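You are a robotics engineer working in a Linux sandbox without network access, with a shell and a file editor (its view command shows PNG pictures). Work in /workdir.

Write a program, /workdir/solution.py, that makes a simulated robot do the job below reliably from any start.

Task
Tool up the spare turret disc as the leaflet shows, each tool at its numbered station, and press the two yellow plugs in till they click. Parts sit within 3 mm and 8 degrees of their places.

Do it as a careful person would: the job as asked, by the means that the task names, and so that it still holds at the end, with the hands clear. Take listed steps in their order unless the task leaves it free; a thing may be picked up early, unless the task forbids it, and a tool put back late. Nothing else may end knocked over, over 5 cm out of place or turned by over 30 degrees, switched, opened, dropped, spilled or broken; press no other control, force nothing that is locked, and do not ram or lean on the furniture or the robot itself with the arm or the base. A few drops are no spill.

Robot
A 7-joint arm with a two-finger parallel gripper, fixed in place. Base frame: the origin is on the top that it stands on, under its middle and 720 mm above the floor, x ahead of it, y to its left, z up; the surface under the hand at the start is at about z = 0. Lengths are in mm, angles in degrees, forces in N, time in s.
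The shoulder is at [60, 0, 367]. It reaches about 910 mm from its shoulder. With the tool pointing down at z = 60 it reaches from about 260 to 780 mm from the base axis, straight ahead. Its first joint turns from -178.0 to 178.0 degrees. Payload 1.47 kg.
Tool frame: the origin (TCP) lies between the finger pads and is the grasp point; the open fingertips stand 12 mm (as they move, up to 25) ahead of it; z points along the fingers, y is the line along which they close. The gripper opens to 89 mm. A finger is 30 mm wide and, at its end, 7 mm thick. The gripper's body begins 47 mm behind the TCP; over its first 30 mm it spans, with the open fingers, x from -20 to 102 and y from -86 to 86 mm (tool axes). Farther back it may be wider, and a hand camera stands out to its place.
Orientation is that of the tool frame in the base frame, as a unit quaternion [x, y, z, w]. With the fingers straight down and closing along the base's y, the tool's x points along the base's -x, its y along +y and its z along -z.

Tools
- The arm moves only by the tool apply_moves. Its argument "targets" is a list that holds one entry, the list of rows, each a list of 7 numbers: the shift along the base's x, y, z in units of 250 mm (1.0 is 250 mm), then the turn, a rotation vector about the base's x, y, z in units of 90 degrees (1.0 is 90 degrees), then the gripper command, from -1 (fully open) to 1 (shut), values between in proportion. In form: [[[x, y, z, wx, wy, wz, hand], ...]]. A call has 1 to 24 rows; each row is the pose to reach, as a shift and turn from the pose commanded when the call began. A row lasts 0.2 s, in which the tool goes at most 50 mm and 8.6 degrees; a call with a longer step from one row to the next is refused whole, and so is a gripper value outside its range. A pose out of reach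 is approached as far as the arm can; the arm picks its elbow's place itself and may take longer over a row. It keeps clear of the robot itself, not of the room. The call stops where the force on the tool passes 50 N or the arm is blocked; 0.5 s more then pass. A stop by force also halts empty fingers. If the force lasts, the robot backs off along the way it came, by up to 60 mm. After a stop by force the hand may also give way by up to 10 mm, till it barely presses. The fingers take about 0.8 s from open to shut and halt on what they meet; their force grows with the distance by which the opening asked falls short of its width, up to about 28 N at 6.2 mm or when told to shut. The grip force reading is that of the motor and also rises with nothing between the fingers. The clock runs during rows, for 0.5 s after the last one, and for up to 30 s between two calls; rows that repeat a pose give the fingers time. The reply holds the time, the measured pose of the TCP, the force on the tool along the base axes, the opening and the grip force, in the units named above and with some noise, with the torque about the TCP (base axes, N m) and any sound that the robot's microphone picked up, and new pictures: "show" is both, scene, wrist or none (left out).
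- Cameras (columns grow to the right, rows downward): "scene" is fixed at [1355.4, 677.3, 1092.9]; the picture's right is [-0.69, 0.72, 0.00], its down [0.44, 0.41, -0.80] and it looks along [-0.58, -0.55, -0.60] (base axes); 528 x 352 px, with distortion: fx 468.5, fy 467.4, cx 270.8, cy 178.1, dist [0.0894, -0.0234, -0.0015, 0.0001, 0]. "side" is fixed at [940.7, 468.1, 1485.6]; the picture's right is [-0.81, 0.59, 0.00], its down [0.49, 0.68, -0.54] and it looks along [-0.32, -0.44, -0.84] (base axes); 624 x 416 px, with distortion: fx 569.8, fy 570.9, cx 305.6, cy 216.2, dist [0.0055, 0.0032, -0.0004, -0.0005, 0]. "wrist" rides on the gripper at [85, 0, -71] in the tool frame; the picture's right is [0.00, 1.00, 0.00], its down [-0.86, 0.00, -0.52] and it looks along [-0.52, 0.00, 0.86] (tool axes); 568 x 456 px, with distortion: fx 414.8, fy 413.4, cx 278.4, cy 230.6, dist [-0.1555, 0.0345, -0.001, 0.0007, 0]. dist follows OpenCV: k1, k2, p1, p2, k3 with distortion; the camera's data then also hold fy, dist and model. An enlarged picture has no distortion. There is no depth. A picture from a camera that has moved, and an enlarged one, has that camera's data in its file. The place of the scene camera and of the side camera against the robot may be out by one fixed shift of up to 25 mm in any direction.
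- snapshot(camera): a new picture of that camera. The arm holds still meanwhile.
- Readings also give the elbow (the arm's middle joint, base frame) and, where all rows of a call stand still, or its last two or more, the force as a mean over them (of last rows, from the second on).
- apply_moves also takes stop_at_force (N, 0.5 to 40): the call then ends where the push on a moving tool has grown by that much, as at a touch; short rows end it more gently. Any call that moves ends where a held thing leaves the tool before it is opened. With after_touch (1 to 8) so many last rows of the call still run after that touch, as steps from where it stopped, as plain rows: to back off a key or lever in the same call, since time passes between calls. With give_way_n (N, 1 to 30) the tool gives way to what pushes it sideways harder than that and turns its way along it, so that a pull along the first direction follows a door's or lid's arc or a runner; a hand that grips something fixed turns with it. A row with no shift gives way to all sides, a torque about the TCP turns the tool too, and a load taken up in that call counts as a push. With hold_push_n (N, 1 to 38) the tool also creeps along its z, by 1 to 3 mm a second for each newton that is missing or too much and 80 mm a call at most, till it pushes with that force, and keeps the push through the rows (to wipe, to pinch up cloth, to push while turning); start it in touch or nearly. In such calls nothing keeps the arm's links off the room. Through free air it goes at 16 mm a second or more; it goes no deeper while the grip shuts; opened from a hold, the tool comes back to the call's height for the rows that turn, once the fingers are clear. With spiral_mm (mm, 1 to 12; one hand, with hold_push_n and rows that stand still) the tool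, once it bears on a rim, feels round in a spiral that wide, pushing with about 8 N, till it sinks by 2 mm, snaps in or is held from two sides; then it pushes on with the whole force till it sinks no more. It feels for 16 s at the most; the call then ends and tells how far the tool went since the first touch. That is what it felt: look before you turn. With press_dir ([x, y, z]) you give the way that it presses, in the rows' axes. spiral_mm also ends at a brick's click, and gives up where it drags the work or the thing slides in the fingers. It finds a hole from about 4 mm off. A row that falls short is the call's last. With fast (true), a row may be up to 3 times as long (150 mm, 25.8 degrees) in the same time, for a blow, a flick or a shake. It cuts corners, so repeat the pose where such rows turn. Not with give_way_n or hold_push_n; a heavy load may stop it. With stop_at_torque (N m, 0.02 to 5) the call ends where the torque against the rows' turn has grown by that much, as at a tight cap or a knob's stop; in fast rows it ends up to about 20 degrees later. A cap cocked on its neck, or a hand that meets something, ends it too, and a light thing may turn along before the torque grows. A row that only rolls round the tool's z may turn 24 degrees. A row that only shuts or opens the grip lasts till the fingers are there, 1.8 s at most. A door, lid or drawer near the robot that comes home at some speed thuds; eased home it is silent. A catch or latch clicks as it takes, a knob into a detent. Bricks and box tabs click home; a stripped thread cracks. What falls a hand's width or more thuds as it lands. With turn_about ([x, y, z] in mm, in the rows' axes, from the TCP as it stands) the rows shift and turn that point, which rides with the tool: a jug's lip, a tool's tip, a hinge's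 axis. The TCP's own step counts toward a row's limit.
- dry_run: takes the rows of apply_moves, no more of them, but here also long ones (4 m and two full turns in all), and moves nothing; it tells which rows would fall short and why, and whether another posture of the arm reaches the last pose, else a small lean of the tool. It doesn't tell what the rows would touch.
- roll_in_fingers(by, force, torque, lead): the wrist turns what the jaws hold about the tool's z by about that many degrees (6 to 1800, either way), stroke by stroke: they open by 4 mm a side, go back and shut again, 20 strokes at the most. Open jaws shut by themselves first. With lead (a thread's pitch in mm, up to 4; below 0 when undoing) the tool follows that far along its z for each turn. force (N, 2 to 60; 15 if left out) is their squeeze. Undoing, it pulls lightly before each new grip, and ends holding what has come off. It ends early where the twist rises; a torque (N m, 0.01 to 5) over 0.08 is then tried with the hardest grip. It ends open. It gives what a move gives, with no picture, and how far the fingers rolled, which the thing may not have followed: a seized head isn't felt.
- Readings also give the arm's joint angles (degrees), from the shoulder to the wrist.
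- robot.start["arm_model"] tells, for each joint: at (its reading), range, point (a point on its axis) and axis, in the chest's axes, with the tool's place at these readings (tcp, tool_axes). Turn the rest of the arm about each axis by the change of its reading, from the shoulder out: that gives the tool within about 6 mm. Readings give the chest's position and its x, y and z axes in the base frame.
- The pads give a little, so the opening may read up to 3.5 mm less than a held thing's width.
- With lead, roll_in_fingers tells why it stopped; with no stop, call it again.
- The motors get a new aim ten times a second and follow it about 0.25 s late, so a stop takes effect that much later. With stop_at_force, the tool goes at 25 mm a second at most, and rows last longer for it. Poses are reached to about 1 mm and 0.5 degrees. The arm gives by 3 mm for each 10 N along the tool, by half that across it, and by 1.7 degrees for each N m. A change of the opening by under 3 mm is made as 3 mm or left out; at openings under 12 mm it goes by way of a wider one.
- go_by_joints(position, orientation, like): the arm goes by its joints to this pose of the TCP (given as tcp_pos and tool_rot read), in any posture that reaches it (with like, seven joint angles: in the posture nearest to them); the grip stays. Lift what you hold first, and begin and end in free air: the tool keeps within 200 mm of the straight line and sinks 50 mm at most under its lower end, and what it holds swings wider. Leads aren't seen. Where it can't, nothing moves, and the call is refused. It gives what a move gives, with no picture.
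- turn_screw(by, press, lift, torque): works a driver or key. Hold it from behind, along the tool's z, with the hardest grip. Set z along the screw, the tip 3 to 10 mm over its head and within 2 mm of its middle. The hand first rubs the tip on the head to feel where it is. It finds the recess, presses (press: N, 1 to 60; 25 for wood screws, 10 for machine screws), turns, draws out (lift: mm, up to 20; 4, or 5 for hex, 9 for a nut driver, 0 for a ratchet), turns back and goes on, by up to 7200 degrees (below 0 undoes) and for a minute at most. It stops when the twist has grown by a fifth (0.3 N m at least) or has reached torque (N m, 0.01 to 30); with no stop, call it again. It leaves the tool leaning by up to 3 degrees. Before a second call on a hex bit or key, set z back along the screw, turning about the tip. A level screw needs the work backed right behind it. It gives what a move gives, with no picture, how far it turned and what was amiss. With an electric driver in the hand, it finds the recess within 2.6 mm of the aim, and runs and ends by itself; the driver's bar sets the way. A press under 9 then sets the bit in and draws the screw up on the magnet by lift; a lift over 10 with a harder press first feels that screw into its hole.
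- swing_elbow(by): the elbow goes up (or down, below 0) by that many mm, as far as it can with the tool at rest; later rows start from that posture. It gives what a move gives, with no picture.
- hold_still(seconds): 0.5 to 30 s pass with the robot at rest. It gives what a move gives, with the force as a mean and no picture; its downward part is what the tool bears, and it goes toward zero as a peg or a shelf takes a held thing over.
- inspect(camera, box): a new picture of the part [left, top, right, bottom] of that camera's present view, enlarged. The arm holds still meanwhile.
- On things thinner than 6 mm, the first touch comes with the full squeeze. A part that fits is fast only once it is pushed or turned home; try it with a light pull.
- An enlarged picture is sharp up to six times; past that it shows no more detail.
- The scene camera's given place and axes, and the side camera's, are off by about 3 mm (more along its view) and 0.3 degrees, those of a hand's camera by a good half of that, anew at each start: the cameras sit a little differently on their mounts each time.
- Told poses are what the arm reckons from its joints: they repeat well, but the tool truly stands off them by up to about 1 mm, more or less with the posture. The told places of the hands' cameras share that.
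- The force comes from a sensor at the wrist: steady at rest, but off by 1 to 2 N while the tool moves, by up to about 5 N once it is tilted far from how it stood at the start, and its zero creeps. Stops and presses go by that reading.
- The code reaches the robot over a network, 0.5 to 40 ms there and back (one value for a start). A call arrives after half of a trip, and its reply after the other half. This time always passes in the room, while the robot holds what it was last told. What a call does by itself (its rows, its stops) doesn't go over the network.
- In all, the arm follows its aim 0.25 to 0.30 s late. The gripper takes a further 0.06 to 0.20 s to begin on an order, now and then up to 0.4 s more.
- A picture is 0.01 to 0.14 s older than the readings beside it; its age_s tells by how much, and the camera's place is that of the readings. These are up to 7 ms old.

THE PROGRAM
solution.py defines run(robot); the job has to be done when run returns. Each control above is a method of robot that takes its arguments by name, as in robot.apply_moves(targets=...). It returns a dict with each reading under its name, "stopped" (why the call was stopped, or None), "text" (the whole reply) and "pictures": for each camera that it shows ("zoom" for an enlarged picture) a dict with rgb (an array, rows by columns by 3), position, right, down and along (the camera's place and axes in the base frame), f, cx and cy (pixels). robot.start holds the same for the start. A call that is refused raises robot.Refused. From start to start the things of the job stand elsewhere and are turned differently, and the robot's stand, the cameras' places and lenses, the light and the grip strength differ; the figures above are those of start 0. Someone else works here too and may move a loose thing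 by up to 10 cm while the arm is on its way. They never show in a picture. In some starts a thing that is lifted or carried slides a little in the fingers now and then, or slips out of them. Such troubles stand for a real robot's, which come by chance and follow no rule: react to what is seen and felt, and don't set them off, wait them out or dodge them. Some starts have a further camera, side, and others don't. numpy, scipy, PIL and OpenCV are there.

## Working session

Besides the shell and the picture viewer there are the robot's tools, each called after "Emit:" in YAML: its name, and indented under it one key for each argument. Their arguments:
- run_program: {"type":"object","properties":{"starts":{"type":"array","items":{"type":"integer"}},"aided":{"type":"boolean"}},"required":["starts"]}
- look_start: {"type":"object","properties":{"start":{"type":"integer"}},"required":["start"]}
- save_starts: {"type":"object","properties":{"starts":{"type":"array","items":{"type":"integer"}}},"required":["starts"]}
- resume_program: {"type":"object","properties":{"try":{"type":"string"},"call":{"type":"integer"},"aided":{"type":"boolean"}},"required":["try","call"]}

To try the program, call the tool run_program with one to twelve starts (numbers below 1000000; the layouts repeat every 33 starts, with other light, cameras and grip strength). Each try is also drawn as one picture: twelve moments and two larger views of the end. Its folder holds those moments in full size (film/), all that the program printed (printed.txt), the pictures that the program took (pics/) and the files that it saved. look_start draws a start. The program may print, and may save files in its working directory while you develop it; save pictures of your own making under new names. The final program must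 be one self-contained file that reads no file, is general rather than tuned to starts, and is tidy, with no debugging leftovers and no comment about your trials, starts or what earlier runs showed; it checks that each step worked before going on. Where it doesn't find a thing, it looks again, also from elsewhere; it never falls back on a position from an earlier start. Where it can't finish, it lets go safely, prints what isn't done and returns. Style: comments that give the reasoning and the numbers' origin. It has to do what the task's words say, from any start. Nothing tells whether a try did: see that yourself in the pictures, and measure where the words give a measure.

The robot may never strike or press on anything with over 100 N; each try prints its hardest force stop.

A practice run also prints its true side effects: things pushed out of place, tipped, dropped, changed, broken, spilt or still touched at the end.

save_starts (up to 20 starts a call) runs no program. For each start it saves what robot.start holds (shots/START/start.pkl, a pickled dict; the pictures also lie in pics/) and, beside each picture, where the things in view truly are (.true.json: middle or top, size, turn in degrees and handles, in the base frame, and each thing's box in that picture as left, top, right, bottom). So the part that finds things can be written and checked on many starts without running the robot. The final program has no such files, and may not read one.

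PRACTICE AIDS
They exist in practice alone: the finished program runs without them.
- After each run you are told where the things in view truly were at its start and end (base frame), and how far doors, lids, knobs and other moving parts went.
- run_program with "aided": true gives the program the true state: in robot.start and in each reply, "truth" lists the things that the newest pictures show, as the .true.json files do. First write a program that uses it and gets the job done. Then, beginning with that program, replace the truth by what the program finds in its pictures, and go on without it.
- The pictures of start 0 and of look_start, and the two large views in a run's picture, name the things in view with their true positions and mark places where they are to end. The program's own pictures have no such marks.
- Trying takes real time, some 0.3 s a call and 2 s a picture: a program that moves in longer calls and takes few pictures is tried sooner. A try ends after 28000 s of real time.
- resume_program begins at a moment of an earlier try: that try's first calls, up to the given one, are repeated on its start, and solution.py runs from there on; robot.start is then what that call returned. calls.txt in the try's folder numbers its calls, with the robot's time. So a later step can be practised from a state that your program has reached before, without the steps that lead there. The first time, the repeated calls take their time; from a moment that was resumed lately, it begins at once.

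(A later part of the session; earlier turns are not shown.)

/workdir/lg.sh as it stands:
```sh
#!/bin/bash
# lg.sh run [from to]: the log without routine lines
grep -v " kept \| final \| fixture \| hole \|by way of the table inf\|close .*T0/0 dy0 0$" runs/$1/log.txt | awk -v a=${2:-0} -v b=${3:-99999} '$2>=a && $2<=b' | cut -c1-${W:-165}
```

Emit:
run_program:
  starts: [60,61,62,63,64,66,67,68,69,70]
  aided: true

```text
start 60: the program ran to its end; ended at 740 s after 418 calls; force stops 0; side effects: none; picture: runs/034_start60/film.png
truly, at the start (base frame, mm): round tool holder middle [647.0, -146.0, 32.0], turned -27.0 degrees; brass reducing sleeve middle [218.0, -352.0, 19.0], turned 7.0 degrees; spot drill middle [57.0, -286.0, 45.0], turned 180.0 degrees; round tool holder middle [521.0, -128.0, 32.0], turned -30.0 degrees; brass reducing sleeve middle [35.0, -330.0, 19.0], turned 171.0 degrees; twist drill middle [169.0, -286.0, 66.0], turned 180.0 degrees; round tool holder middle [841.0, -256.0, 32.0], turned 56.0 degrees; brass reducing sleeve middle [57.0, -214.0, 25.0], turned 180.0 degrees; countersink middle [245.0, -448.0, 44.0], turned 170.0 degrees; round tool holder middle [577.0, -402.0, 32.0], turned -110.0 degrees; brass reducing sleeve middle [260.0, -131.0, 19.0], turned -125.0 degrees; thread tap middle [113.0, -286.0, 56.0], turned 180.0 degrees; square turning holder middle [498.0, -285.0, 38.0], turned -83.0 degrees; square turning holder middle [427.0, -82.0, 33.0], turned 68.0 degrees; yellow blanking plug middle [668.0, -290.0, 39.0], turned 180.0 degrees; yellow blanking plug middle [734.0, -290.0, 39.0], turned 180.0 degrees
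truly, at the end (base frame, mm): round tool holder middle [350.0, -370.0, 52.0], turned 15.0 degrees; brass reducing sleeve middle [350.0, -191.0, 77.0], turned 103.0 degrees; spot drill middle [350.0, -191.0, 96.0], turned -150.0 degrees; round tool holder middle [260.0, -280.0, 52.0], turned -75.0 degrees; brass reducing sleeve middle [440.0, -280.0, 77.0], turned -137.0 degrees; twist drill middle [260.0, -281.0, 117.0], turned -174.0 degrees; round tool holder middle [440.0, -280.0, 52.0], turned -89.0 degrees; brass reducing sleeve middle [260.0, -281.0, 77.0], turned -135.0 degrees; countersink middle [349.0, -370.0, 100.0], turned -163.0 degrees; round tool holder middle [350.0, -190.0, 52.0], turned -104.0 degrees; brass reducing sleeve middle [349.0, -370.0, 77.0], turned -119.0 degrees; thread tap middle [439.0, -281.0, 107.0], turned -179.0 degrees; square turning holder middle [424.0, -355.0, 53.0], turned -45.0 degrees; square turning holder middle [276.0, -206.0, 53.0], turned 135.0 degrees; yellow blanking plug middle [286.0, -344.0, 53.0], turned 152.0 degrees; yellow blanking plug middle [414.0, -217.0, 53.0], turned 167.0 degrees
countersink at station 5: the countersink slipped out of the fingers
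The disc is tooled up.

start 61: the program ran to its end; ended at 811 s after 455 calls; force stops 0; side effects: none; picture: runs/034_start61/film.png
truly, at the start (base frame, mm): round tool holder middle [572.0, -403.0, 32.0], turned 119.0 degrees; brass reducing sleeve middle [169.0, -214.0, 25.0], turned 180.0 degrees; spot drill middle [57.0, -286.0, 45.0], turned 180.0 degrees; round tool holder middle [603.0, -85.0, 32.0], turned 64.0 degrees; brass reducing sleeve middle [298.0, -124.0, 19.0], turned 75.0 degrees; twist drill middle [169.0, -286.0, 66.0], turned 180.0 degrees; round tool holder middle [530.0, -94.0, 32.0], turned -126.0 degrees; countersink middle [-48.0, -352.0, 44.0], turned 162.0 degrees; round tool holder middle [723.0, -147.0, 32.0], turned -132.0 degrees; thread tap middle [113.0, -286.0, 56.0], turned 180.0 degrees; square turning holder middle [457.0, -93.0, 33.0], turned 76.0 degrees; square turning holder middle [845.0, -231.0, 33.0], turned -17.0 degrees; yellow blanking plug middle [668.0, -290.0, 39.0], turned 180.0 degrees; yellow blanking plug middle [734.0, -290.0, 39.0], turned 180.0 degrees
truly, at the end (base frame, mm): round tool holder middle [350.0, -370.0, 52.0], turned 135.0 degrees; brass reducing sleeve middle [440.0, -280.0, 77.0], turned -155.0 degrees; spot drill middle [349.0, -190.0, 96.0], turned -93.0 degrees; round tool holder middle [440.0, -280.0, 52.0], turned 10.0 degrees; brass reducing sleeve middle [350.0, -369.0, 77.0], turned 78.0 degrees; twist drill middle [260.0, -280.0, 117.0], turned -165.0 degrees; round tool holder middle [260.0, -280.0, 52.0], turned -150.0 degrees; brass reducing sleeve middle [349.0, -190.0, 77.0], turned 87.0 degrees; countersink middle [350.0, -369.0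, 100.0], turned -145.0 degrees; round tool holder middle [350.0, -190.0, 52.0], turned -69.0 degrees; brass reducing sleeve middle [260.0, -280.0, 77.0], turned 120.0 degrees; thread tap middle [440.0, -280.0, 107.0], turned -174.0 degrees; square turning holder middle [424.0, -355.0, 53.0], turned -45.0 degrees; square turning holder middle [276.0, -206.0, 53.0], turned 135.0 degrees; yellow blanking plug middle [286.0, -344.0, 53.0], turned 149.0 degrees; yellow blanking plug middle [414.0, -217.0, 53.0], turned 179.0 degrees
round holder at station 3: the round holder slipped out of the fingers
round holder at station 3: the round holder slipped out of the fingers
The disc is tooled up.

start 62: the program ran to its end; ended at 809 s after 457 calls; force stops 0; side effects: none; picture: runs/034_start62/film.png
truly, at the start (base frame, mm): round tool holder middle [779.0, -179.0, 32.0], turned 69.0 degrees; brass reducing sleeve middle [325.0, -81.0, 19.0], turned 46.0 degrees; spot drill middle [7.0, -286.0, 45.0], turned 180.0 degrees; round tool holder middle [494.0, 15.0, 32.0], turned 19.0 degrees; brass reducing sleeve middle [115.0, -407.0, 19.0], turned -39.0 degrees; twist drill middle [119.0, -286.0, 66.0], turned 180.0 degrees; round tool holder middle [404.0, -70.0, 32.0], turned -36.0 degrees; brass reducing sleeve middle [100.0, -518.0, 19.0], turned -50.0 degrees; countersink middle [-169.0, -348.0, 44.0], turned -86.0 degrees; round tool holder middle [658.0, -446.0, 32.0], turned -85.0 degrees; brass reducing sleeve middle [-57.0, -505.0, 19.0], turned -167.0 degrees; thread tap middle [63.0, -286.0, 56.0], turned 180.0 degrees; square turning holder middle [363.0, -477.0, 33.0], turned -111.0 degrees; square turning holder middle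 [674.0, -80.0, 33.0], turned -53.0 degrees; yellow blanking plug middle [618.0, -290.0, 39.0], turned 180.0 degrees; yellow blanking plug middle [684.0, -290.0, 39.0], turned 180.0 degrees
truly, at the end (base frame, mm): round tool holder middle [300.0, -190.0, 52.0], turned 51.0 degrees; brass reducing sleeve middle [210.0, -280.0, 77.0], turned 7.0 degrees; spot drill middle [300.0, -190.0, 96.0], turned -91.0 degrees; round tool holder middle [390.0, -280.0, 52.0], turned -48.0 degrees; brass reducing sleeve middle [300.0, -370.0, 77.0], turned -14.0 degrees; twist drill middle [210.0, -279.0, 117.0], turned -166.0 degrees; round tool holder middle [300.0, -370.0, 52.0], turned -50.0 degrees; brass reducing sleeve middle [300.0, -190.0, 77.0], turned -2.0 degrees; countersink middle [300.0, -370.0, 100.0], turned -21.0 degrees; round tool holder middle [210.0, -280.0, 52.0], turned 97.0 degrees; brass reducing sleeve middle [389.0, -280.0, 77.0], turned -108.0 degrees; thread tap middle [389.0, -280.0, 107.0], turned -88.0 degrees; square turning holder middle [374.0, -355.0, 53.0], turned -45.0 degrees; square turning holder middle [226.0, -206.0, 53.0], turned 135.0 degrees; yellow blanking plug middle [236.0, -344.0, 53.0], turned 149.0 degrees; yellow blanking plug middle [364.0, -217.0, 53.0], turned 173.0 degrees
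square holder at station 2: the fingers did not get hold of the square holder
The disc is tooled up.

start 63: the program ran to its end; ended at 735 s after 423 calls; force stops 0; side effects: none; picture: runs/034_start63/film.png
truly, at the start (base frame, mm): round tool holder middle [692.0, -153.0, 32.0], turned 19.0 degrees; brass reducing sleeve middle [88.0, -449.0, 19.0], turned -68.0 degrees; spot drill middle [-93.0, -286.0, 45.0], turned 180.0 degrees; round tool holder middle [701.0, -281.0, 32.0], turned 103.0 degrees; brass reducing sleeve middle [-230.0, -277.0, 19.0], turned 146.0 degrees; twist drill middle [19.0, -286.0, 66.0], turned 180.0 degrees; round tool holder middle [363.0, -447.0, 32.0], turned 98.0 degrees; brass reducing sleeve middle [-72.0, -493.0, 19.0], turned 54.0 degrees; countersink middle [-149.0, -286.0, 49.0], turned 180.0 degrees; round tool holder middle [606.0, -378.0, 32.0], turned 13.0 degrees; brass reducing sleeve middle [33.0, -482.0, 19.0], turned 101.0 degrees; thread tap middle [-37.0, -286.0, 56.0], turned 180.0 degrees; square turning holder middle [238.0, -481.0, 33.0], turned 148.0 degrees; square turning holder middle [516.0, -47.0, 33.0], turned 30.0 degrees; yellow blanking plug middle [518.0, -290.0, 39.0], turned 180.0 degrees; yellow blanking plug middle [584.0, -290.0, 39.0], turned 180.0 degrees
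truly, at the end (base frame, mm): round tool holder middle [110.0, -280.0, 52.0], turned -143.0 degrees; brass reducing sleeve middle [109.0, -281.0, 77.0], turned -54.0 degrees; spot drill middle [200.0, -190.0, 96.0], turned -118.0 degrees; round tool holder middle [200.0, -190.0, 52.0], turned -75.0 degrees; brass reducing sleeve middle [199.0, -190.0, 77.0], turned -159.0 degrees; twist drill middle [109.0, -281.0, 117.0], turned -163.0 degrees; round tool holder middle [200.0, -370.0, 52.0], turned 68.0 degrees; brass reducing sleeve middle [199.0, -371.0, 77.0], turned 91.0 degrees; countersink middle [199.0, -371.0, 100.0], turned -137.0 degrees; round tool holder middle [290.0, -280.0, 52.0], turned -16.0 degrees; brass reducing sleeve middle [289.0, -281.0, 77.0], turned 147.0 degrees; thread tap middle [289.0, -280.0, 107.0], turned -89.0 degrees; square turning holder middle [126.0, -206.0, 53.0], turned 135.0 degrees; square turning holder middle [274.0, -355.0, 53.0], turned -45.0 degrees; yellow blanking plug middle [136.0, -344.0, 53.0], turned 136.0 degrees; yellow blanking plug middle [264.0, -216.0, 53.0], turned 162.0 degrees
round holder at station 1: the fingers did not get hold of the round holder
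The disc is tooled up.

start 64: the program ran to its end; ended at 754 s after 412 calls; force stops 0; side effects: none; picture: runs/034_start64/film.png
truly, at the start (base frame, mm): round tool holder middle [545.0, -232.0, 37.0], turned -136.0 degrees; brass reducing sleeve middle [-35.0, -204.0, 19.0], turned 157.0 degrees; spot drill middle [107.0, -286.0, 45.0], turned 180.0 degrees; round tool holder middle [444.0, -78.0, 32.0], turned -65.0 degrees; brass reducing sleeve middle [-19.0, -294.0, 19.0], turned 167.0 degrees; twist drill middle [219.0, -286.0, 66.0], turned 180.0 degrees; round tool holder middle [775.0, -144.0, 32.0], turned 41.0 degrees; brass reducing sleeve middle [54.0, -453.0, 19.0], turned -71.0 degrees; countersink middle [149.0, -408.0, 44.0], turned -165.0 degrees; round tool holder middle [590.0, -401.0, 32.0], turned -74.0 degrees; brass reducing sleeve middle [183.0, -505.0, 19.0], turned 128.0 degrees; thread tap middle [163.0, -286.0, 56.0], turned 180.0 degrees; square turning holder middle [586.0, -35.0, 33.0], turned -49.0 degrees; square turning holder middle [730.0, -457.0, 33.0], turned -154.0 degrees; yellow blanking plug middle [718.0, -290.0, 39.0], turned 180.0 degrees; yellow blanking plug middle [784.0, -290.0, 39.0], turned 180.0 degrees
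truly, at the end (base frame, mm): round tool holder middle [400.0, -190.0, 52.0], turned -166.0 degrees; brass reducing sleeve middle [311.0, -280.0, 77.0], turned -140.0 degrees; spot drill middle [400.0, -190.0, 96.0], turned -165.0 degrees; round tool holder middle [400.0, -370.0, 52.0], turned -76.0 degrees; brass reducing sleeve middle [400.0, -370.0, 77.0], turned -140.0 degrees; twist drill middle [310.0, -280.0, 117.0], turned -165.0 degrees; round tool holder middle [310.0, -280.0, 52.0], turned 36.0 degrees; brass reducing sleeve middle [400.0, -190.0, 77.0], turned -18.0 degrees; countersink middle [400.0, -370.0, 100.0], turned -140.0 degrees; round tool holder middle [490.0, -280.0, 52.0], turned -100.0 degrees; brass reducing sleeve middle [490.0, -280.0, 77.0], turned 169.0 degrees; thread tap middle [490.0, -280.0, 107.0], turned -170.0 degrees; square turning holder middle [326.0, -206.0, 53.0], turned 135.0 degrees; square turning holder middle [474.0, -355.0, 53.0], turned -45.0 degrees; yellow blanking plug middle [336.0, -344.0, 53.0], turned 162.0 degrees; yellow blanking plug middle [464.0, -217.0, 53.0], turned 169.0 degrees
The disc is tooled up.

start 66: the program ran to its end; ended at 842 s after 456 calls; force stops 0; side effects: none; picture: runs/034_start66/film.png
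truly, at the start (base frame, mm): round tool holder middle [432.0, -191.0, 35.0], turned -13.0 degrees; brass reducing sleeve middle [294.0, -125.0, 19.0], turned 72.0 degrees; spot drill middle [7.0, -286.0, 45.0], turned 180.0 degrees; round tool holder middle [432.0, -53.0, 32.0], turned 12.0 degrees; brass reducing sleeve middle [-109.0, -479.0, 19.0], turned 75.0 degrees; twist drill middle [119.0, -286.0, 66.0], turned 180.0 degrees; round tool holder middle [754.0, -137.0, 32.0], turned 8.0 degrees; brass reducing sleeve middle [-154.0, -392.0, 19.0], turned -99.0 degrees; countersink middle [12.0, -401.0, 44.0], turned 73.0 degrees; round tool holder middle [397.0, -495.0, 32.0], turned -135.0 degrees; brass reducing sleeve middle [235.0, -453.0, 19.0], turned 148.0 degrees; thread tap middle [63.0, -286.0, 56.0], turned 180.0 degrees; square turning holder middle [676.0, -399.0, 33.0], turned -19.0 degrees; square turning holder middle [567.0, -336.0, 33.0], turned 87.0 degrees; yellow blanking plug middle [618.0, -290.0, 39.0], turned 180.0 degrees; yellow blanking plug middle [684.0, -290.0, 39.0], turned 180.0 degrees
truly, at the end (base frame, mm): round tool holder middle [390.0, -280.0, 52.0], turned -85.0 degrees; brass reducing sleeve middle [299.0, -370.0, 77.0], turned 88.0 degrees; spot drill middle [299.0, -191.0, 96.0], turned -113.0 degrees; round tool holder middle [300.0, -370.0, 52.0], turned -14.0 degrees; brass reducing sleeve middle [209.0, -280.0, 77.0], turned -153.0 degrees; twist drill middle [209.0, -280.0, 117.0], turned -159.0 degrees; round tool holder middle [300.0, -190.0, 52.0], turned 1.0 degrees; brass reducing sleeve middle [299.0, -191.0, 77.0], turned -29.0 degrees; countersink middle [299.0, -370.0, 100.0], turned 111.0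 degrees; round tool holder middle [210.0, -280.0, 52.0], turned 50.0 degrees; brass reducing sleeve middle [389.0, -280.0, 77.0], turned -179.0 degrees; thread tap middle [389.0, -280.0, 107.0], turned -85.0 degrees; square turning holder middle [225.0, -206.0, 53.0], turned 135.0 degrees; square turning holder middle [374.0, -355.0, 53.0], turned -45.0 degrees; yellow blanking plug middle [364.0, -217.0, 53.0], turned 175.0 degrees; yellow blanking plug middle [236.0, -344.0, 53.0], turned 142.0 degrees
round holder at station 1: the round holder slipped out of the fingers
round holder at station 3: the round holder slipped out of the fingers
sleeve at station 5: the fingers did not get hold of the sleeve
The disc is tooled up.

start 67: the program ran to its end; ended at 770 s after 436 calls; force stops 0; side effects: none; picture: runs/034_start67/film.png
truly, at the start (base frame, mm): round tool holder middle [324.0, -60.0, 32.0], turned 57.0 degrees; brass reducing sleeve middle [-33.0, -346.0, 19.0], turned 132.0 degrees; spot drill middle [7.0, -236.0, 45.0], turned 180.0 degrees; round tool holder middle [523.0, 14.0, 32.0], turned -162.0 degrees; brass reducing sleeve middle [121.0, -311.0, 19.0], turned -4.0 degrees; twist drill middle [119.0, -236.0, 66.0], turned 180.0 degrees; round tool holder middle [405.0, -35.0, 32.0], turned -30.0 degrees; countersink middle [81.0, -439.0, 44.0], turned 170.0 degrees; round tool holder middle [727.0, 38.0, 32.0], turned -83.0 degrees; thread tap middle [63.0, -236.0, 56.0], turned 180.0 degrees; square turning holder middle [542.0, -99.0, 33.0], turned -157.0 degrees; square turning holder middle [506.0, -446.0, 33.0], turned 169.0 degrees; yellow blanking plug middle [618.0, -240.0, 39.0], turned 180.0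 degrees; yellow blanking plug middle [684.0, -240.0, 39.0], turned 180.0 degrees; leaflet middle [415.0, -613.0, 133.0], turned 179.0 degrees
truly, at the end (base frame, mm): round tool holder middle [210.0, -230.0, 52.0], turned 56.0 degrees; brass reducing sleeve middle [300.0, -320.0, 77.0], turned 170.0 degrees; spot drill middle [299.0, -140.0, 96.0], turned -94.0 degrees; round tool holder middle [300.0, -140.0, 52.0], turned 166.0 degrees; brass reducing sleeve middle [299.0, -140.0, 77.0], turned 63.0 degrees; twist drill middle [209.0, -231.0, 117.0], turned -165.0 degrees; round tool holder middle [300.0, -320.0, 52.0], turned -45.0 degrees; brass reducing sleeve middle [210.0, -231.0, 77.0], turned -154.0 degrees; countersink middle [300.0, -320.0, 100.0], turned -158.0 degrees; round tool holder middle [390.0, -230.0, 52.0], turned -142.0 degrees; brass reducing sleeve middle [390.0, -231.0, 77.0], turned -157.0 degrees; thread tap middle [390.0, -231.0, 107.0], turned -75.0 degrees; square turning holder middle [374.0, -305.0, 53.0], turned -45.0 degrees; square turning holder middle [226.0, -156.0, 53.0], turned 135.0 degrees; yellow blanking plug middle [236.0, -294.0, 53.0], turned 148.0 degrees; yellow blanking plug middle [364.0, -167.0, 53.0], turned 165.0 degrees
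The disc is tooled up.

start 68: the program ran to its end; ended at 1072 s after 578 calls; force stops 0; side effects: none; picture: runs/034_start68/film.png
truly, at the start (base frame, mm): round tool holder middle [553.0, -141.0, 32.0], turned -27.0 degrees; brass reducing sleeve middle [310.0, -94.0, 19.0], turned -138.0 degrees; spot drill middle [-43.0, -286.0, 45.0], turned 180.0 degrees; round tool holder middle [247.0, -131.0, 32.0], turned -147.0 degrees; brass reducing sleeve middle [144.0, -429.0, 19.0], turned 73.0 degrees; twist drill middle [69.0, -286.0, 66.0], turned 180.0 degrees; round tool holder middle [647.0, -384.0, 32.0], turned -4.0 degrees; countersink middle [43.0, -398.0, 44.0], turned 41.0 degrees; round tool holder middle [634.0, -210.0, 38.0], turned 180.0 degrees; brass reducing sleeve middle [47.0, -451.0, 19.0], turned 44.0 degrees; thread tap middle [13.0, -286.0, 56.0], turned 180.0 degrees; square turning holder middle [410.0, -104.0, 35.0], turned -49.0 degrees; square turning holder middle [453.0, -381.0, 18.0], turned 22.0 degrees; yellow blanking plug middle [568.0, -290.0, 39.0], turned 180.0 degrees; yellow blanking plug middle [634.0, -290.0, 39.0], turned 180.0 degrees
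truly, at the end (base frame, mm): round tool holder middle [250.0, -370.0, 52.0], turned 11.0 degrees; brass reducing sleeve middle [249.0, -190.0, 77.0], turned -154.0 degrees; spot drill middle [249.0, -190.0, 96.0], turned -100.0 degrees; round tool holder middle [160.0, -280.0, 52.0], turned -138.0 degrees; brass reducing sleeve middle [249.0, -370.0, 77.0], turned 91.0 degrees; twist drill middle [69.0, -286.0, 66.0], turned 180.0 degrees; round tool holder middle [250.0, -190.0, 52.0], turned -60.0 degrees; countersink middle [249.0, -370.0, 100.0], turned 77.0 degrees; round tool holder middle [340.0, -280.0, 52.0], turned 138.0 degrees; brass reducing sleeve middle [340.0, -280.0, 77.0], turned 91.0 degrees; thread tap middle [339.0, -280.0, 107.0], turned -79.0 degrees; square turning holder middle [176.0, -206.0, 53.0], turned 135.0 degrees; square turning holder middle [324.0, -355.0, 53.0], turned -46.0 degrees; yellow blanking plug middle [186.0, -344.0, 53.0], turned 142.0 degrees; yellow blanking plug middle [314.0, -216.0, 53.0], turned 165.0 degrees; leaflet middle [429.0, -604.0, 133.0], turned -175.0 degrees
sleeve at station 7: the sleeve slipped out of the fingers
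Not done: sleeve at station 3, twist drill at station 3

start 69: the program ran to its end; ended at 893 s after 478 calls; force stops 0; side effects: none; picture: runs/034_start69/film.png
truly, at the start (base frame, mm): round tool holder middle [463.0, -406.0, 32.0], turned 103.0 degrees; brass reducing sleeve middle [-139.0, -377.0, 19.0], turned 30.0 degrees; spot drill middle [-93.0, -286.0, 45.0], turned 180.0 degrees; round tool holder middle [358.0, -448.0, 32.0], turned 156.0 degrees; brass reducing sleeve middle [36.0, -353.0, 19.0], turned -119.0 degrees; twist drill middle [19.0, -286.0, 66.0], turned 180.0 degrees; round tool holder middle [450.0, -67.0, 32.0], turned -163.0 degrees; brass reducing sleeve middle [-253.0, -224.0, 19.0], turned -162.0 degrees; countersink middle [-115.0, -452.0, 44.0], turned -107.0 degrees; round tool holder middle [284.0, -99.0, 32.0], turned -156.0 degrees; brass reducing sleeve middle [-149.0, -214.0, 25.0], turned 180.0 degrees; thread tap middle [-37.0, -286.0, 56.0], turned 180.0 degrees; square turning holder middle [635.0, -110.0, 33.0], turned -23.0 degrees; square turning holder middle [227.0, -124.0, 33.0], turned -90.0 degrees; yellow blanking plug middle [518.0, -290.0, 39.0], turned 180.0 degrees; yellow blanking plug middle [584.0, -290.0, 39.0], turned 180.0 degrees
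truly, at the end (base frame, mm): round tool holder middle [200.0, -370.0, 52.0], turned 46.0 degrees; brass reducing sleeve middle [200.0, -190.0, 77.0], turned 83.0 degrees; spot drill middle [200.0, -190.0, 96.0], turned -127.0 degrees; round tool holder middle [200.0, -190.0, 52.0], turned -108.0 degrees; brass reducing sleeve middle [200.0, -369.0, 77.0], turned -75.0 degrees; twist drill middle [110.0, -279.0, 117.0], turned -161.0 degrees; round tool holder middle [290.0, -280.0, 52.0], turned -47.0 degrees; brass reducing sleeve middle [290.0, -280.0, 77.0], turned -61.0 degrees; countersink middle [200.0, -369.0, 100.0], turned -70.0 degrees; round tool holder middle [110.0, -280.0, 52.0], turned 58.0 degrees; brass reducing sleeve middle [110.0, -279.0, 77.0], turned -127.0 degrees; thread tap middle [290.0, -280.0, 107.0], turned -89.0 degrees; square turning holder middle [126.0, -206.0, 53.0], turned 135.0 degrees; square turning holder middle [274.0, -354.0, 53.0], turned -45.0 degrees; yellow blanking plug middle [136.0, -344.0, 53.0], turned 132.0 degrees; yellow blanking plug middle [264.0, -216.0, 53.0], turned 163.0 degrees
The disc is tooled up.

start 70: the program ran to its end; ended at 746 s after 421 calls; force stops 0; side effects: none; picture: runs/034_start70/film.png
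truly, at the start (base frame, mm): round tool holder middle [613.0, -83.0, 32.0], turned -121.0 degrees; brass reducing sleeve middle [308.0, -91.0, 19.0], turned -1.0 degrees; spot drill middle [-93.0, -286.0, 45.0], turned 180.0 degrees; round tool holder middle [685.0, -299.0, 32.0], turned -161.0 degrees; twist drill middle [19.0, -286.0, 66.0], turned 180.0 degrees; round tool holder middle [479.0, -51.0, 32.0], turned -62.0 degrees; round tool holder middle [480.0, -10.0, 32.0], turned -65.0 degrees; brass reducing sleeve middle [48.0, -380.0, 19.0], turned -95.0 degrees; thread tap middle [-37.0, -286.0, 56.0], turned 180.0 degrees; square turning holder middle [303.0, -371.0, 41.0], turned 123.0 degrees; square turning holder middle [403.0, -370.0, 33.0], turned -141.0 degrees; yellow blanking plug middle [518.0, -290.0, 39.0], turned 180.0 degrees; yellow blanking plug middle [584.0, -290.0, 39.0], turned 180.0 degrees
truly, at the end (base frame, mm): round tool holder middle [200.0, -370.0, 52.0], turned 161.0 degrees; brass reducing sleeve middle [200.0, -369.0, 77.0], turned -50.0 degrees; spot drill middle [199.0, -189.0, 96.0], turned -123.0 degrees; round tool holder middle [200.0, -190.0, 52.0], turned 32.0 degrees; brass reducing sleeve middle [109.0, -280.0, 77.0], turned -41.0 degrees; twist drill middle [109.0, -279.0, 117.0], turned -164.0 degrees; round tool holder middle [110.0, -280.0, 52.0], turned -34.0 degrees; brass reducing sleeve middle [290.0, -280.0, 77.0], turned -97.0 degrees; countersink middle [200.0, -369.0, 100.0], turned -128.0 degrees; round tool holder middle [290.0, -280.0, 52.0], turned -49.0 degrees; brass reducing sleeve middle [199.0, -190.0, 77.0], turned -64.0 degrees; thread tap middle [289.0, -279.0, 107.0], turned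 -79.0 degrees; square turning holder middle [274.0, -355.0, 53.0], turned -45.0 degrees; square turning holder middle [126.0, -206.0, 53.0], turned 134.0 degrees; yellow blanking plug middle [136.0, -344.0, 53.0], turned 144.0 degrees; yellow blanking plug middle [264.0, -216.0, 53.0], turned 169.0 degrees
The disc is tooled up.
```

```bash
cd /workdir; grep -n "TROUBLE" runs/034_start68/log.txt; T=$(grep TROUBLE runs/034_start68/log.txt | head -1 | awk '{print int($2)}'); W=170 ./lg.sh 034_start68 $((T-25)) $((T+20)); grep "search\|====" runs/034_start68/log.txt | tail -30 | cut -c1-150
```

```text
247:311  588.1 TROUBLE the sleeve slipped out of the fingers
300  564.2 claimed sleeve at station 1
300  564.2 ==== sleeve at station 7
304  572.6     close sleeve [ -43 -214   25] e[-0.6 -1.8 0.4] T0/0 dy0 (840.95 0.80 0.52)
304  572.6 direct 2.54
304  572.6 grasp 28 [-2.8 0.0 54.1] lean 7.50 7.50 gap 46.00 46.00 short 2.91 [-115 7 -1 168 -2 12 -2] [-45 15 -0 138 -0 35 -0]
306  580.0 hover [-0.1 0.0 0.0] 0.65 0.77 613.39 brass [-43.0, -214.0, 25.0] y180 T0
309  585.6 gap 27.50 [-0.1 0.0 0.5]
311  588.1   .. stopped in row 2: the held thing left the tool; the commanded pose is now the measured one
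311  588.1 TROUBLE the sleeve slipped out of the fingers
316  593.9 ==== sleeve at station 7
320  605.1     close countersink [  43 -398   44] e[-0.1 -2.5 1.6] T0/0 dy0 (1239.50 0.78 0.68)
320  605.1     close sleeve [  47 -451   19] e[-0.3 -2.0 1.6] T0/0 dy0 (1513.80 0.91 0.64)
320  605.1 direct 2.16
320  605.1 grasp 28 [-0.0 0.0 46.5] lean 0.00 0.00 gap 46.00 46.00 short 8.77 [-92 30 -0 131 -0 19 -2] [-45 12 -0 144 -0 24 -0]
 62  124.3 ==== plug at station 8
 87  168.1 ==== square holder at station 2
105  212.4 ==== square holder at station 2
126  266.8 ==== square holder at station 2
147  302.0 ==== square holder at station 6
172  344.1 ==== round holder at station 5
193  382.8 ==== round holder at station 1
213  418.4 ==== round holder at station 7
233  451.8 ==== round holder at station 3
254  488.6 ==== sleeve at station 5
277  525.3 ==== sleeve at station 1
300  564.2 ==== sleeve at station 7
316  593.9 ==== sleeve at station 7
340  635.2 ==== sleeve at station 3
364  671.4 kept 72 search pics [105, 106, 107, 108, 109, 110, 111, 112, 113, 114, 115, 116]
364  671.4     search spot drill [ -43 -286   45] e[-2.4 -5.0 0.0] T0/0 dy0 (934.45 0.66 0.47)
377  721.3 ==== sleeve at station 3
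401  754.1 kept 76 search pics [123, 124, 125, 126, 127, 128, 129, 130, 131, 132, 133, 134]
401  754.1     search MISSING sleeve [-108.0, -82.0, 13.0] T81
414  805.1 ==== sleeve at station 3
414  805.1 ==== countersink at station 5
444  859.9 ==== spot drill at station 1
468  897.5 ==== thread tap at station 7
496  949.3 ==== sleeve at station 3
521  979.6 kept 98 search pics [166, 167, 168, 169, 170, 171, 172, 173, 174, 175, 176, 177]
521  979.6     search MISSING sleeve [-108.0, -82.0, 13.0] T81
534 1003.4 ==== sleeve at station 3
558 1031.3 kept 102 search pics [184, 185, 186, 187, 188, 189, 190, 191, 192, 193, 194, 195]
558 1031.3     search MISSING sleeve [-108.0, -82.0, 13.0] T81
571 1058.4 ==== sleeve at station 3
```

View /workdir/runs/034_start68/film.png

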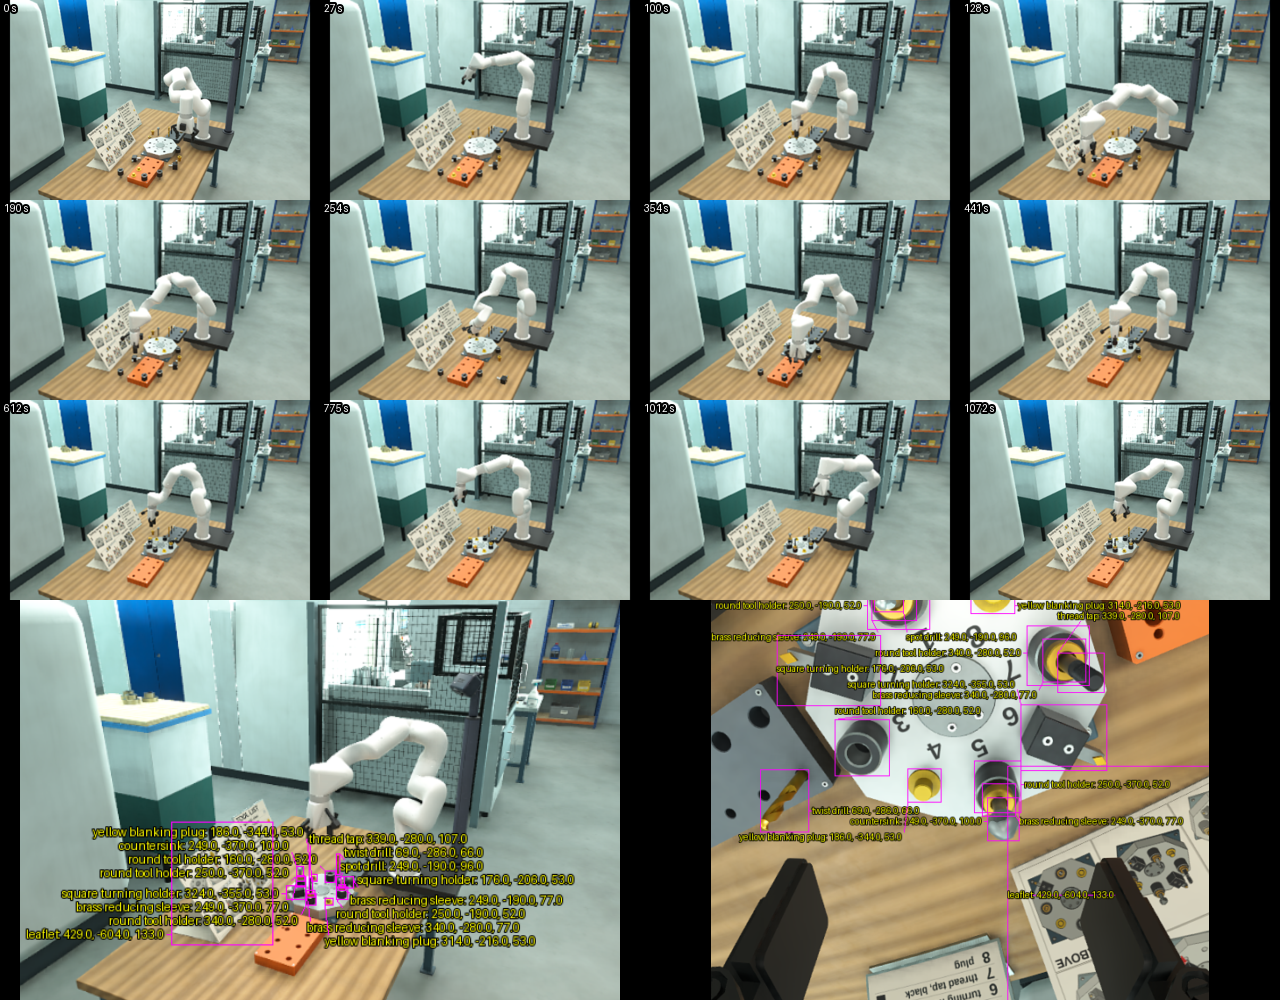

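```bash
cd /workdir && awk '$1>=305 && $1<=314' runs/034_start68/moves.txt | cut -c1-200; for r in runs/034_*; do awk -v r=$r '/slipped out/{print r, $1}' $r/log.txt | while read r c; do awk -v c=$c '$1>=c-2 && $1<=c' $r/moves.txt | cut -c1-130; awk -v c=$c '$1>c && $1<c+12 && / close /' $r/log.txt | cut -c1-100|head -3; echo; done; done
```

```text
305  580.0 10 [69.5 11.3 1.6] [-4.7 6.2 62.1]  -> [-42.1, -213.4, 140.3] [-0.5, 0.6, 0.6] 46.0 [-117 -17 2 169 -0 35 -4]
307  581.2 1 [-0.6 0.2 -14.8] [-0.2 -0.1 -0.2] {'stop_at_force': 7} -> [-43.1, -212.7, 125.2] [-0.5, 1.0, 0.9] 46.0 [-117 -13 2 170 -0 30 -4]
308  584.4 2 [0.4 -0.5 -64.7] [0.2 0.1 -0.0] {'stop_at_force': 7} -> [-41.9, -213.7, 61.0] [-0.7, 0.7, 0.5] 46.0 [-116 7 0 168 -2 12 -2]
309  585.6 1 [0.0 0.0 0.0] [0.0 0.0 0.0]  -> [-42.0, -213.7, 61.0] [-0.7, 0.5, 0.7] 27.5 [-116 7 0 168 -3 12 -2]
310  586.9 4 [0.0 0.0 35.0] [-0.0 0.0 0.0]  -> [-42.1, -213.2, 95.9] [-0.7, 0.9, -0.8] 27.5 [-116 -4 0 170 -1 22 -3]
311  588.1 2 [0.0 0.0 15.7] [-0.0 0.0 0.0]  -> [-42.2, -213.7, 111.2] [-0.7, 0.7, 0.6] 0.0 [-115 -8 0 170 -1 26 -4] stopped in row 2: the held thing left the tool; the commanded pose is now the measur
312  589.6 5 [0.0 0.0 50.0] [0.0 0.0 0.0]  -> [-42.2, -214.0, 161.5] [-0.7, 0.6, 0.4] 0.0 [-115 -22 -1 168 -1 41 -3]
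313  590.9 3 [-12.8 -36.2 -1.1] [-6.9 2.7 1.8]  -> [-54.9, -249.8, 160.3] [-0.6, 0.8, 0.4] 88.9 [-113 -18 -2 168 -1 31 -5]
317  572.4 2 [0.7 -0.5 -64.7] [-0.2 0.1 -0.1] {'stop_at_force': 7} -> [245.2, -448.5, 80.0] [0.6, -0.7, 0.4] 42.8 [-63 29 -4 125 5
318  573.6 1 [0.0 0.0 0.0] [0.0 0.0 0.0]  -> [245.3, -448.0, 79.8] [0.4, -0.8, 0.5] 24.3 [-62 29 -5 125 5 26 4]
319  574.9 4 [0.0 0.0 35.0] [0.0 0.0 0.0]  -> [245.7, -447.8, 114.8] [0.7, -0.4, 0.1] 0.0 [-62 24 -6 126 4 31 4] stopped in row 4:
324  581.5 kept 67 close pics [97, 98]
324  581.5     close countersink [ 245 -448   44] e[0.8 0.0 -0.3] T0/0 dy0 (1477.79 0.91 0.65)
328  588.1 kept 68 close pics [99, 100]

217  396.7 4 [0.0 0.0 35.0] [-0.0 -0.0 -0.0]  -> [529.9, -94.1, 94.3] [0.0, -0.3, -2.8] 40.0 [-7 26 -4 126 2 28 -6]
218  397.7 2 [0.0 0.0 3.8] [-0.0 0.0 0.0]  -> [529.7, -94.3, 97.2] [-0.1, 0.0, -2.9] 40.0 [-7 25 -4 126 2 28 -6]
219  399.2 10 [-269.7 -186.2 46.6] [0.2 -0.3 -53.0]  -> [427.1, -210.6, 163.4] [-0.4, -0.2, 0.1] 0.0 [-16 8 -13 138 4 34 -3] stopp
224  405.7 kept 42 close pics [65, 66]
224  405.7     close plug [ 414 -217   53] e[-0.4 0.2 -0.0] T0/0 dy0 0
228  417.1 kept 43 close pics [67, 68]

234  430.6 1 [0.0 0.0 0.0] [0.0 0.0 0.0]  -> [491.7, -85.3, 30.7] [0.8, -1.0, 0.4] 39.6 [19 39 -18 126 -52 34 145]
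235  432.0 4 [0.0 0.0 35.0] [-0.0 0.0 0.0]  -> [491.4, -85.4, 65.7] [0.7, -0.9, -2.8] 39.6 [19 32 -17 128 -50 37 142]
236  433.2 2 [0.0 0.0 12.4] [0.0 -0.0 0.0]  -> [491.5, -85.5, 78.8] [0.6, -0.7, 0.2] 0.0 [19 30 -17 129 -50 38 140] heard: thud st
241  440.4 kept 45 close pics [70, 71]
245  447.7 kept 46 close pics [72, 73]
245  447.7     close round holder [ 486 -182   20] e[0.4 0.1 -0.2] T90/90 dy0 (2900.52 0.86 0.77)

162  304.5 4 [0.0 0.0 35.0] [0.0 0.0 -0.0]  -> [397.2, -494.6, 92.6] [0.1, 0.0, -2.8] 38.9 [-54 43 -2 96 2 41 6]
163  305.6 2 [0.0 0.0 5.5] [0.0 0.0 -0.0]  -> [397.1, -494.1, 98.4] [0.3, 0.0, -2.9] 38.9 [-54 42 -2 96 2 42 6]
164  307.1 11 [-97.8 303.8 44.7] [-0.1 -0.1 32.4]  -> [376.0, -337.6, 180.5] [0.0, 0.4, 0.1] 0.0 [-49 11 2 130 -0 39 -1] stopped i
169  313.4 kept 30 close pics [51, 52]
169  313.4     close square holder [ 374 -355   53] e[0.4 -0.6 -0.5] T0/0 dy-0 0
173  328.2 kept 31 close pics [53, 54]

223  437.4 2 [0.1 0.1 -65.2] [-0.0 0.4 -0.3] {'stop_at_force': 7} -> [298.6, -464.7, 30.9] [-0.2, 0.3, -0.1] 58.0 [-62 52 -16 97 5
224  438.8 1 [0.0 0.0 0.0] [0.0 0.0 0.0]  -> [298.6, -464.8, 31.3] [0.0, 0.3, 0.2] 39.7 [-62 52 -16 97 56 64 30]
225  440.2 4 [0.0 0.0 35.0] [0.0 0.0 0.0]  -> [298.9, -465.1, 65.6] [0.3, 0.1, -0.1] 16.0 [-61 47 -18 99 54 66 33] stopped in row 
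231  449.4 kept 44 close pics [70, 71]
231  449.4     close round holder [ 349 -474   20] e[-0.2 -0.7 0.1] T90/90 dy0 (2715.69 0.82 0.68)
235  457.3 kept 45 close pics [72, 73]

309  585.6 1 [0.0 0.0 0.0] [0.0 0.0 0.0]  -> [-42.0, -213.7, 61.0] [-0.7, 0.5, 0.7] 27.5 [-116 7 0 168 -3 12 -2]
310  586.9 4 [0.0 0.0 35.0] [-0.0 0.0 0.0]  -> [-42.1, -213.2, 95.9] [-0.7, 0.9, -0.8] 27.5 [-116 -4 0 170 -1 22 -3]
311  588.1 2 [0.0 0.0 15.7] [-0.0 0.0 0.0]  -> [-42.2, -213.7, 111.2] [-0.7, 0.7, 0.6] 0.0 [-115 -8 0 170 -1 26 -4] stopped in row
316  593.9 kept 65 close pics [95, 96]
320  605.1 kept 66 close pics [97, 98]
320  605.1     close countersink [  43 -398   44] e[-0.1 -2.5 1.6] T0/0 dy0 (1239.50 0.78 0.68)
```

```bash
cd /workdir && cat > summ.sh <<'EOF'
#!/bin/bash
# summ.sh RUNPREFIX : oddities per start
for r in runs/$1_*; do echo "## $r $(tail -1 $r/log.txt | cut -c1-70)"
grep -h "TROUBLE\|wiggle\|feel\|shove\|spiral\|refused\|CRASH\|MISSING\|EXTRA\|WRONG\|rough\| search \|force" $r/log.txt | cut -c1-${W:-120}
awk '/ final /{ if ($0 ~ /T[0-9][0-9]/) print substr($0,1,150); for(i=1;i<=NF;i++) if ($i=="station" && $(i+2)<0.3) print substr($0,1,60)}' $r/log.txt
done
EOF
chmod +x summ.sh; ./summ.sh 034
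```

```text
## runs/034_start60 418  739.7 end: real 1190.15 cpu 159.51 MB 219
 48  110.7 left after spiral 5.64
101  196.6 wiggle 3 1.40
103  200.2 wiggle 6 3.90
104  203.4 left after wiggle -1.20
165  304.9 wiggle 3 2.50
166  308.0 left after wiggle -0.17
254  464.0 feel 0.20 True
255  465.5 feel -1.45 True
319  574.9 TROUBLE the countersink slipped out of the fingers
## runs/034_start61 455  810.9 end: real 1215.11 cpu 169.05 MB 219
 49  111.0 left after spiral 5.80
118  230.2 wiggle 3 0.10
120  233.7 wiggle 6 3.40
121  236.6 left after wiggle -1.12
142  269.9 wiggle 3 3.10
143  272.6 left after wiggle -0.59
219  399.2 TROUBLE the round holder slipped out of the fingers
236  433.2 TROUBLE the round holder slipped out of the fingers
## runs/034_start62 457  809.3 end: real 1216.47 cpu 149.85 MB 220
 49  109.8 left after spiral 5.14
 93  184.6 TROUBLE the fingers did not get hold of the square holder
115  225.0 wiggle 3 1.80
117  228.5 wiggle 6 3.50
118  231.5 left after wiggle -1.29
## runs/034_start63 423  734.8 end: real 1162.26 cpu 149.59 MB 218
 49  108.0 left after spiral 5.80
 75  154.7 left after spiral 8.64
 82  167.7 left after spiral 5.62
165  299.1 TROUBLE the fingers did not get hold of the round holder
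## runs/034_start64 412  754.2 end: real 1137.34 cpu 159.50 MB 220
 49  113.3 left after spiral 8.64
 56  125.3 left after spiral 5.55
110  216.1 wiggle 3 3.00
111  218.9 left after wiggle -1.08
179  349.4 wiggle 3 3.30
180  352.5 left after wiggle -0.02
## runs/034_start66 456  842.2 end: real 1293.97 cpu 201.68 MB 220
 73  148.8 left after spiral 5.84
101  197.9 wiggle 3 0.10
103  201.4 wiggle 6 2.80
104  204.4 left after wiggle -0.14
164  307.1 TROUBLE the round holder slipped out of the fingers
225  440.2 TROUBLE the round holder slipped out of the fingers
269  523.1 TROUBLE the fingers did not get hold of the sleeve
## runs/034_start67 436  769.6 end: real 1168.37 cpu 176.39 MB 265
 73  137.2 left after spiral 9.50
 75  139.7 feel 2.21 True
 76  141.2 feel -1.30 True
 85  158.4 left after spiral 5.55
111  205.2 left after spiral 5.52
139  249.1 wiggle 3 2.10
140  252.0 left after wiggle 0.50
203  363.7 wiggle 3 3.00
204  366.8 left after wiggle -0.12
## runs/034_start68 578 1072.3 end: real 1539.52 cpu 258.18 MB 265
 48  107.2 left after spiral 7.04
 79  156.6 left after spiral 6.60
311  588.1 TROUBLE the sleeve slipped out of the fingers
364  671.4 kept 72 search pics [105, 106, 107, 108, 109, 110, 111, 112, 113, 114, 115, 116]
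364  671.4     search spot drill [ -43 -286   45] e[-2.4 -5.0 0.0] T0/0 dy0 (934.45 0.66 0.47)
369  700.9 rough thread tap 0.05 0.07
401  754.1 kept 76 search pics [123, 124, 125, 126, 127, 128, 129, 130, 131, 132, 133, 134]
401  754.1     search MISSING sleeve [-108.0, -82.0, 13.0] T81
432  843.2 wiggle 3 0.00
434  846.7 wiggle 6 2.80
435  848.1 left after wiggle 2.52
436  850.7 wiggle 6 0.00
521  979.6 kept 98 search pics [166, 167, 168, 169, 170, 171, 172, 173, 174, 175, 176, 177]
521  979.6     search MISSING sleeve [-108.0, -82.0, 13.0] T81
558 1031.3 kept 102 search pics [184, 185, 186, 187, 188, 189, 190, 191, 192, 193, 194, 195]
558 1031.3     search MISSING sleeve [-108.0, -82.0, 13.0] T81
## runs/034_start69 478  893.5 end: real 1340.50 cpu 203.89 MB 219
 49  108.2 left after spiral 5.70
 75  154.5 left after spiral 5.24
256  500.4 wiggle 3 3.40
257  503.0 left after wiggle 1.69
309  609.4 feel 1.46 True
310  610.9 feel -0.12 True
## runs/034_start70 421  746.1 end: real 1142.09 cpu 171.11 MB 216
 74  145.0 left after spiral 6.04
```

```bash
cd /workdir && W=170 ./lg.sh 034_start68 671 722; W=150 ./lg.sh 034_start68 805 860; for s in 60 61 62 63 64 66 67 69 70; do grep -h "====\| left" runs/034_start$s/log.txt | awk '/====/{printf "\n%s ", substr($4,1,6)} /left/{ if ($4=="after") printf "(%s) ", $6; else printf "%s ", $4}' | tr '\n' '|' ; echo; done
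```

```text
364  671.4     search spot drill [ -43 -286   45] e[-2.4 -5.0 0.0] T0/0 dy0 (934.45 0.66 0.47)
369  700.9 rough thread tap 0.05 0.07
373  710.9     close spot drill [ -43 -286   45] e[-0.2 -1.8 1.1] T0/0 dy0 (401.75 0.57 0.55)
373  710.9     close thread tap [  13 -286   56] e[0.2 -1.6 1.2] T0/0 dy0 (776.94 0.82 0.62)
377  721.3 ==== sleeve at station 3
414  805.1 ==== sleeve at station 3
414  805.1 ==== countersink at station 5
418  817.0     close countersink [  43 -398   44] e[-0.0 -2.3 1.7] T0/0 dy0 (1416.95 0.88 0.58)
418  817.0 direct 2.04
418  817.0 grasp 25.00 [1.2 -0.0 79.1] lean 7.50 7.50 gap 43.00 43.00 short 0.00 [-93 21 0 136 1 30 4] [-63 15 -0 132 -1 40 -2]
420  821.6 hover [0.0 -0.2 0.0] 0.57 0.94 784.24 counte[43.0, -398.0, 44.0] y41 T0
423  827.3 gap 24.40 [0.2 -0.0 -0.3]
427  831.9 held (0.51 (0.71 532.17)) choice 0 1.00 moved [-0.1 0.2 -0.1] -0.27 ERR [0.8 -2.0 2.4] T0/1
429  834.4 held (0.54 (0.51 602.69)) choice 0 1.00 moved [0.1 -0.2 0.3] 0.36 ERR [1.5 -2.3 3.4] T0/0
430  835.9 aim [0.2 -0.7] short 0.00 
431  840.6 left 2.62 round [250.0, -370.0, 52.0] y11 T0 brass [250.0, -370.0, 77.0] y90 T0 counte[249.0, -370.0, 147.0] y79 T0
432  843.2 wiggle 3 0.00
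434  846.7 wiggle 6 2.80
435  848.1 left after wiggle 2.52
436  850.7 wiggle 6 0.00
440  854.4 after False 0.52 508.08 round [250.0, -370.0, 52.0] y11 T0 brass [249.0, -370.0, 77.0] y91 T0 counte[249.0, -370.0, 100.0] y77 T0
444  859.9 claimed countersink at station 5
444  859.9 ==== spot drill at station 1
|plug 11.73 (5.64) |plug 4.67 |square 26.99 (-1.20) |square -1.08 |round -0.26 |round 27.13 (-0.17) |round -0.03 |round -0.04 |sleeve 4.38 |sleeve 9.02 |sleeve 3.59 |sleeve -0.04 |counte stopped |counte -0.26 |spot 4.32 |thread 0.41 |twist 0.84 
|plug 11.40 (5.80) |plug 5.95 |square |square 26.09 (-1.12) |square 26.08 (-0.59) |round -0.34 |round -0.33 |round -0.24 |round stopped |round heard: |round -0.01 |sleeve 5.60 |sleeve 6.26 |sleeve -0.29 |sleeve 6.03 |counte 0.79 |spot 5.08 |thread 1.66 |twist 0.81 
|plug 11.34 (5.14) |plug 4.65 |square |square 26.31 (-1.29) |square |square -0.39 |round -0.64 |round -0.59 |round -0.66 |round |round -0.34 |sleeve 5.12 |sleeve 6.44 |sleeve 6.39 |sleeve 4.31 |counte -0.08 |spot 4.68 |thread 0.15 |twist 0.11 
|plug 11.09 (5.80) |plug 11.63 (8.64) 11.72 (5.62) |square 1.39 |square -0.44 |round -0.20 |round |round 1.18 |round -0.03 |round 0.54 |sleeve 5.91 |sleeve 4.96 |sleeve 6.87 |sleeve 7.11 |counte 0.51 |spot 1.21 |thread 0.55 |twist 0.37 
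|plug 11.43 (8.64) 11.44 (5.55) |plug 5.16 |square 26.12 (-1.08) |square 0.61 |round -0.34 |round 27.28 (-0.02) |round -0.52 |round 0.09 |sleeve 5.44 |sleeve 6.54 |sleeve 6.55 |sleeve 4.10 |counte 1.13 |spot 4.53 |thread -0.55 |twist 0.31 
|plug 5.38 |plug 11.24 (5.84) |square 27.16 (-0.14) |square -0.66 |round -0.12 |round stopped |round 0.21 |round 2.60 |round stopped |round 7.22 |sleeve |sleeve 6.39 |sleeve 5.14 |sleeve 6.81 |sleeve 7.41 |counte 1.11 |spot 1.12 |thread 0.66 |twist 0.35 
|plug 12.30 (9.50) 12.75 (5.55) |plug 11.41 (5.52) |square 25.89 (0.50) |square -0.73 |round -0.17 |round 26.98 (-0.12) |round -0.33 |round 0.01 |sleeve 5.74 |sleeve 7.64 |sleeve 2.71 |sleeve 0.50 |counte 1.23 |spot 1.55 |thread 0.18 |twist 0.01 
|plug 11.42 (5.70) |plug 11.45 (5.24) |square 0.50 |square -0.02 |round 0.20 |round |round |round |round 1.45 |round 27.79 (1.69) |round 0.07 |sleeve 9.38 |sleeve 5.14 |sleeve 7.25 |sleeve -0.07 |counte 0.64 |spot 1.86 |thread -0.25 |twist 0.56 
|plug 5.30 |plug 11.53 (6.04) |square 0.40 |square 1.84 |round 0.14 |round 0.04 |round -0.15 |round |round 0.24 |sleeve 6.52 |sleeve 5.21 |sleeve 2.64 |sleeve 5.86 |counte 0.55 |spot 2.22 |thread 0.66 |twist 0.62 
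```

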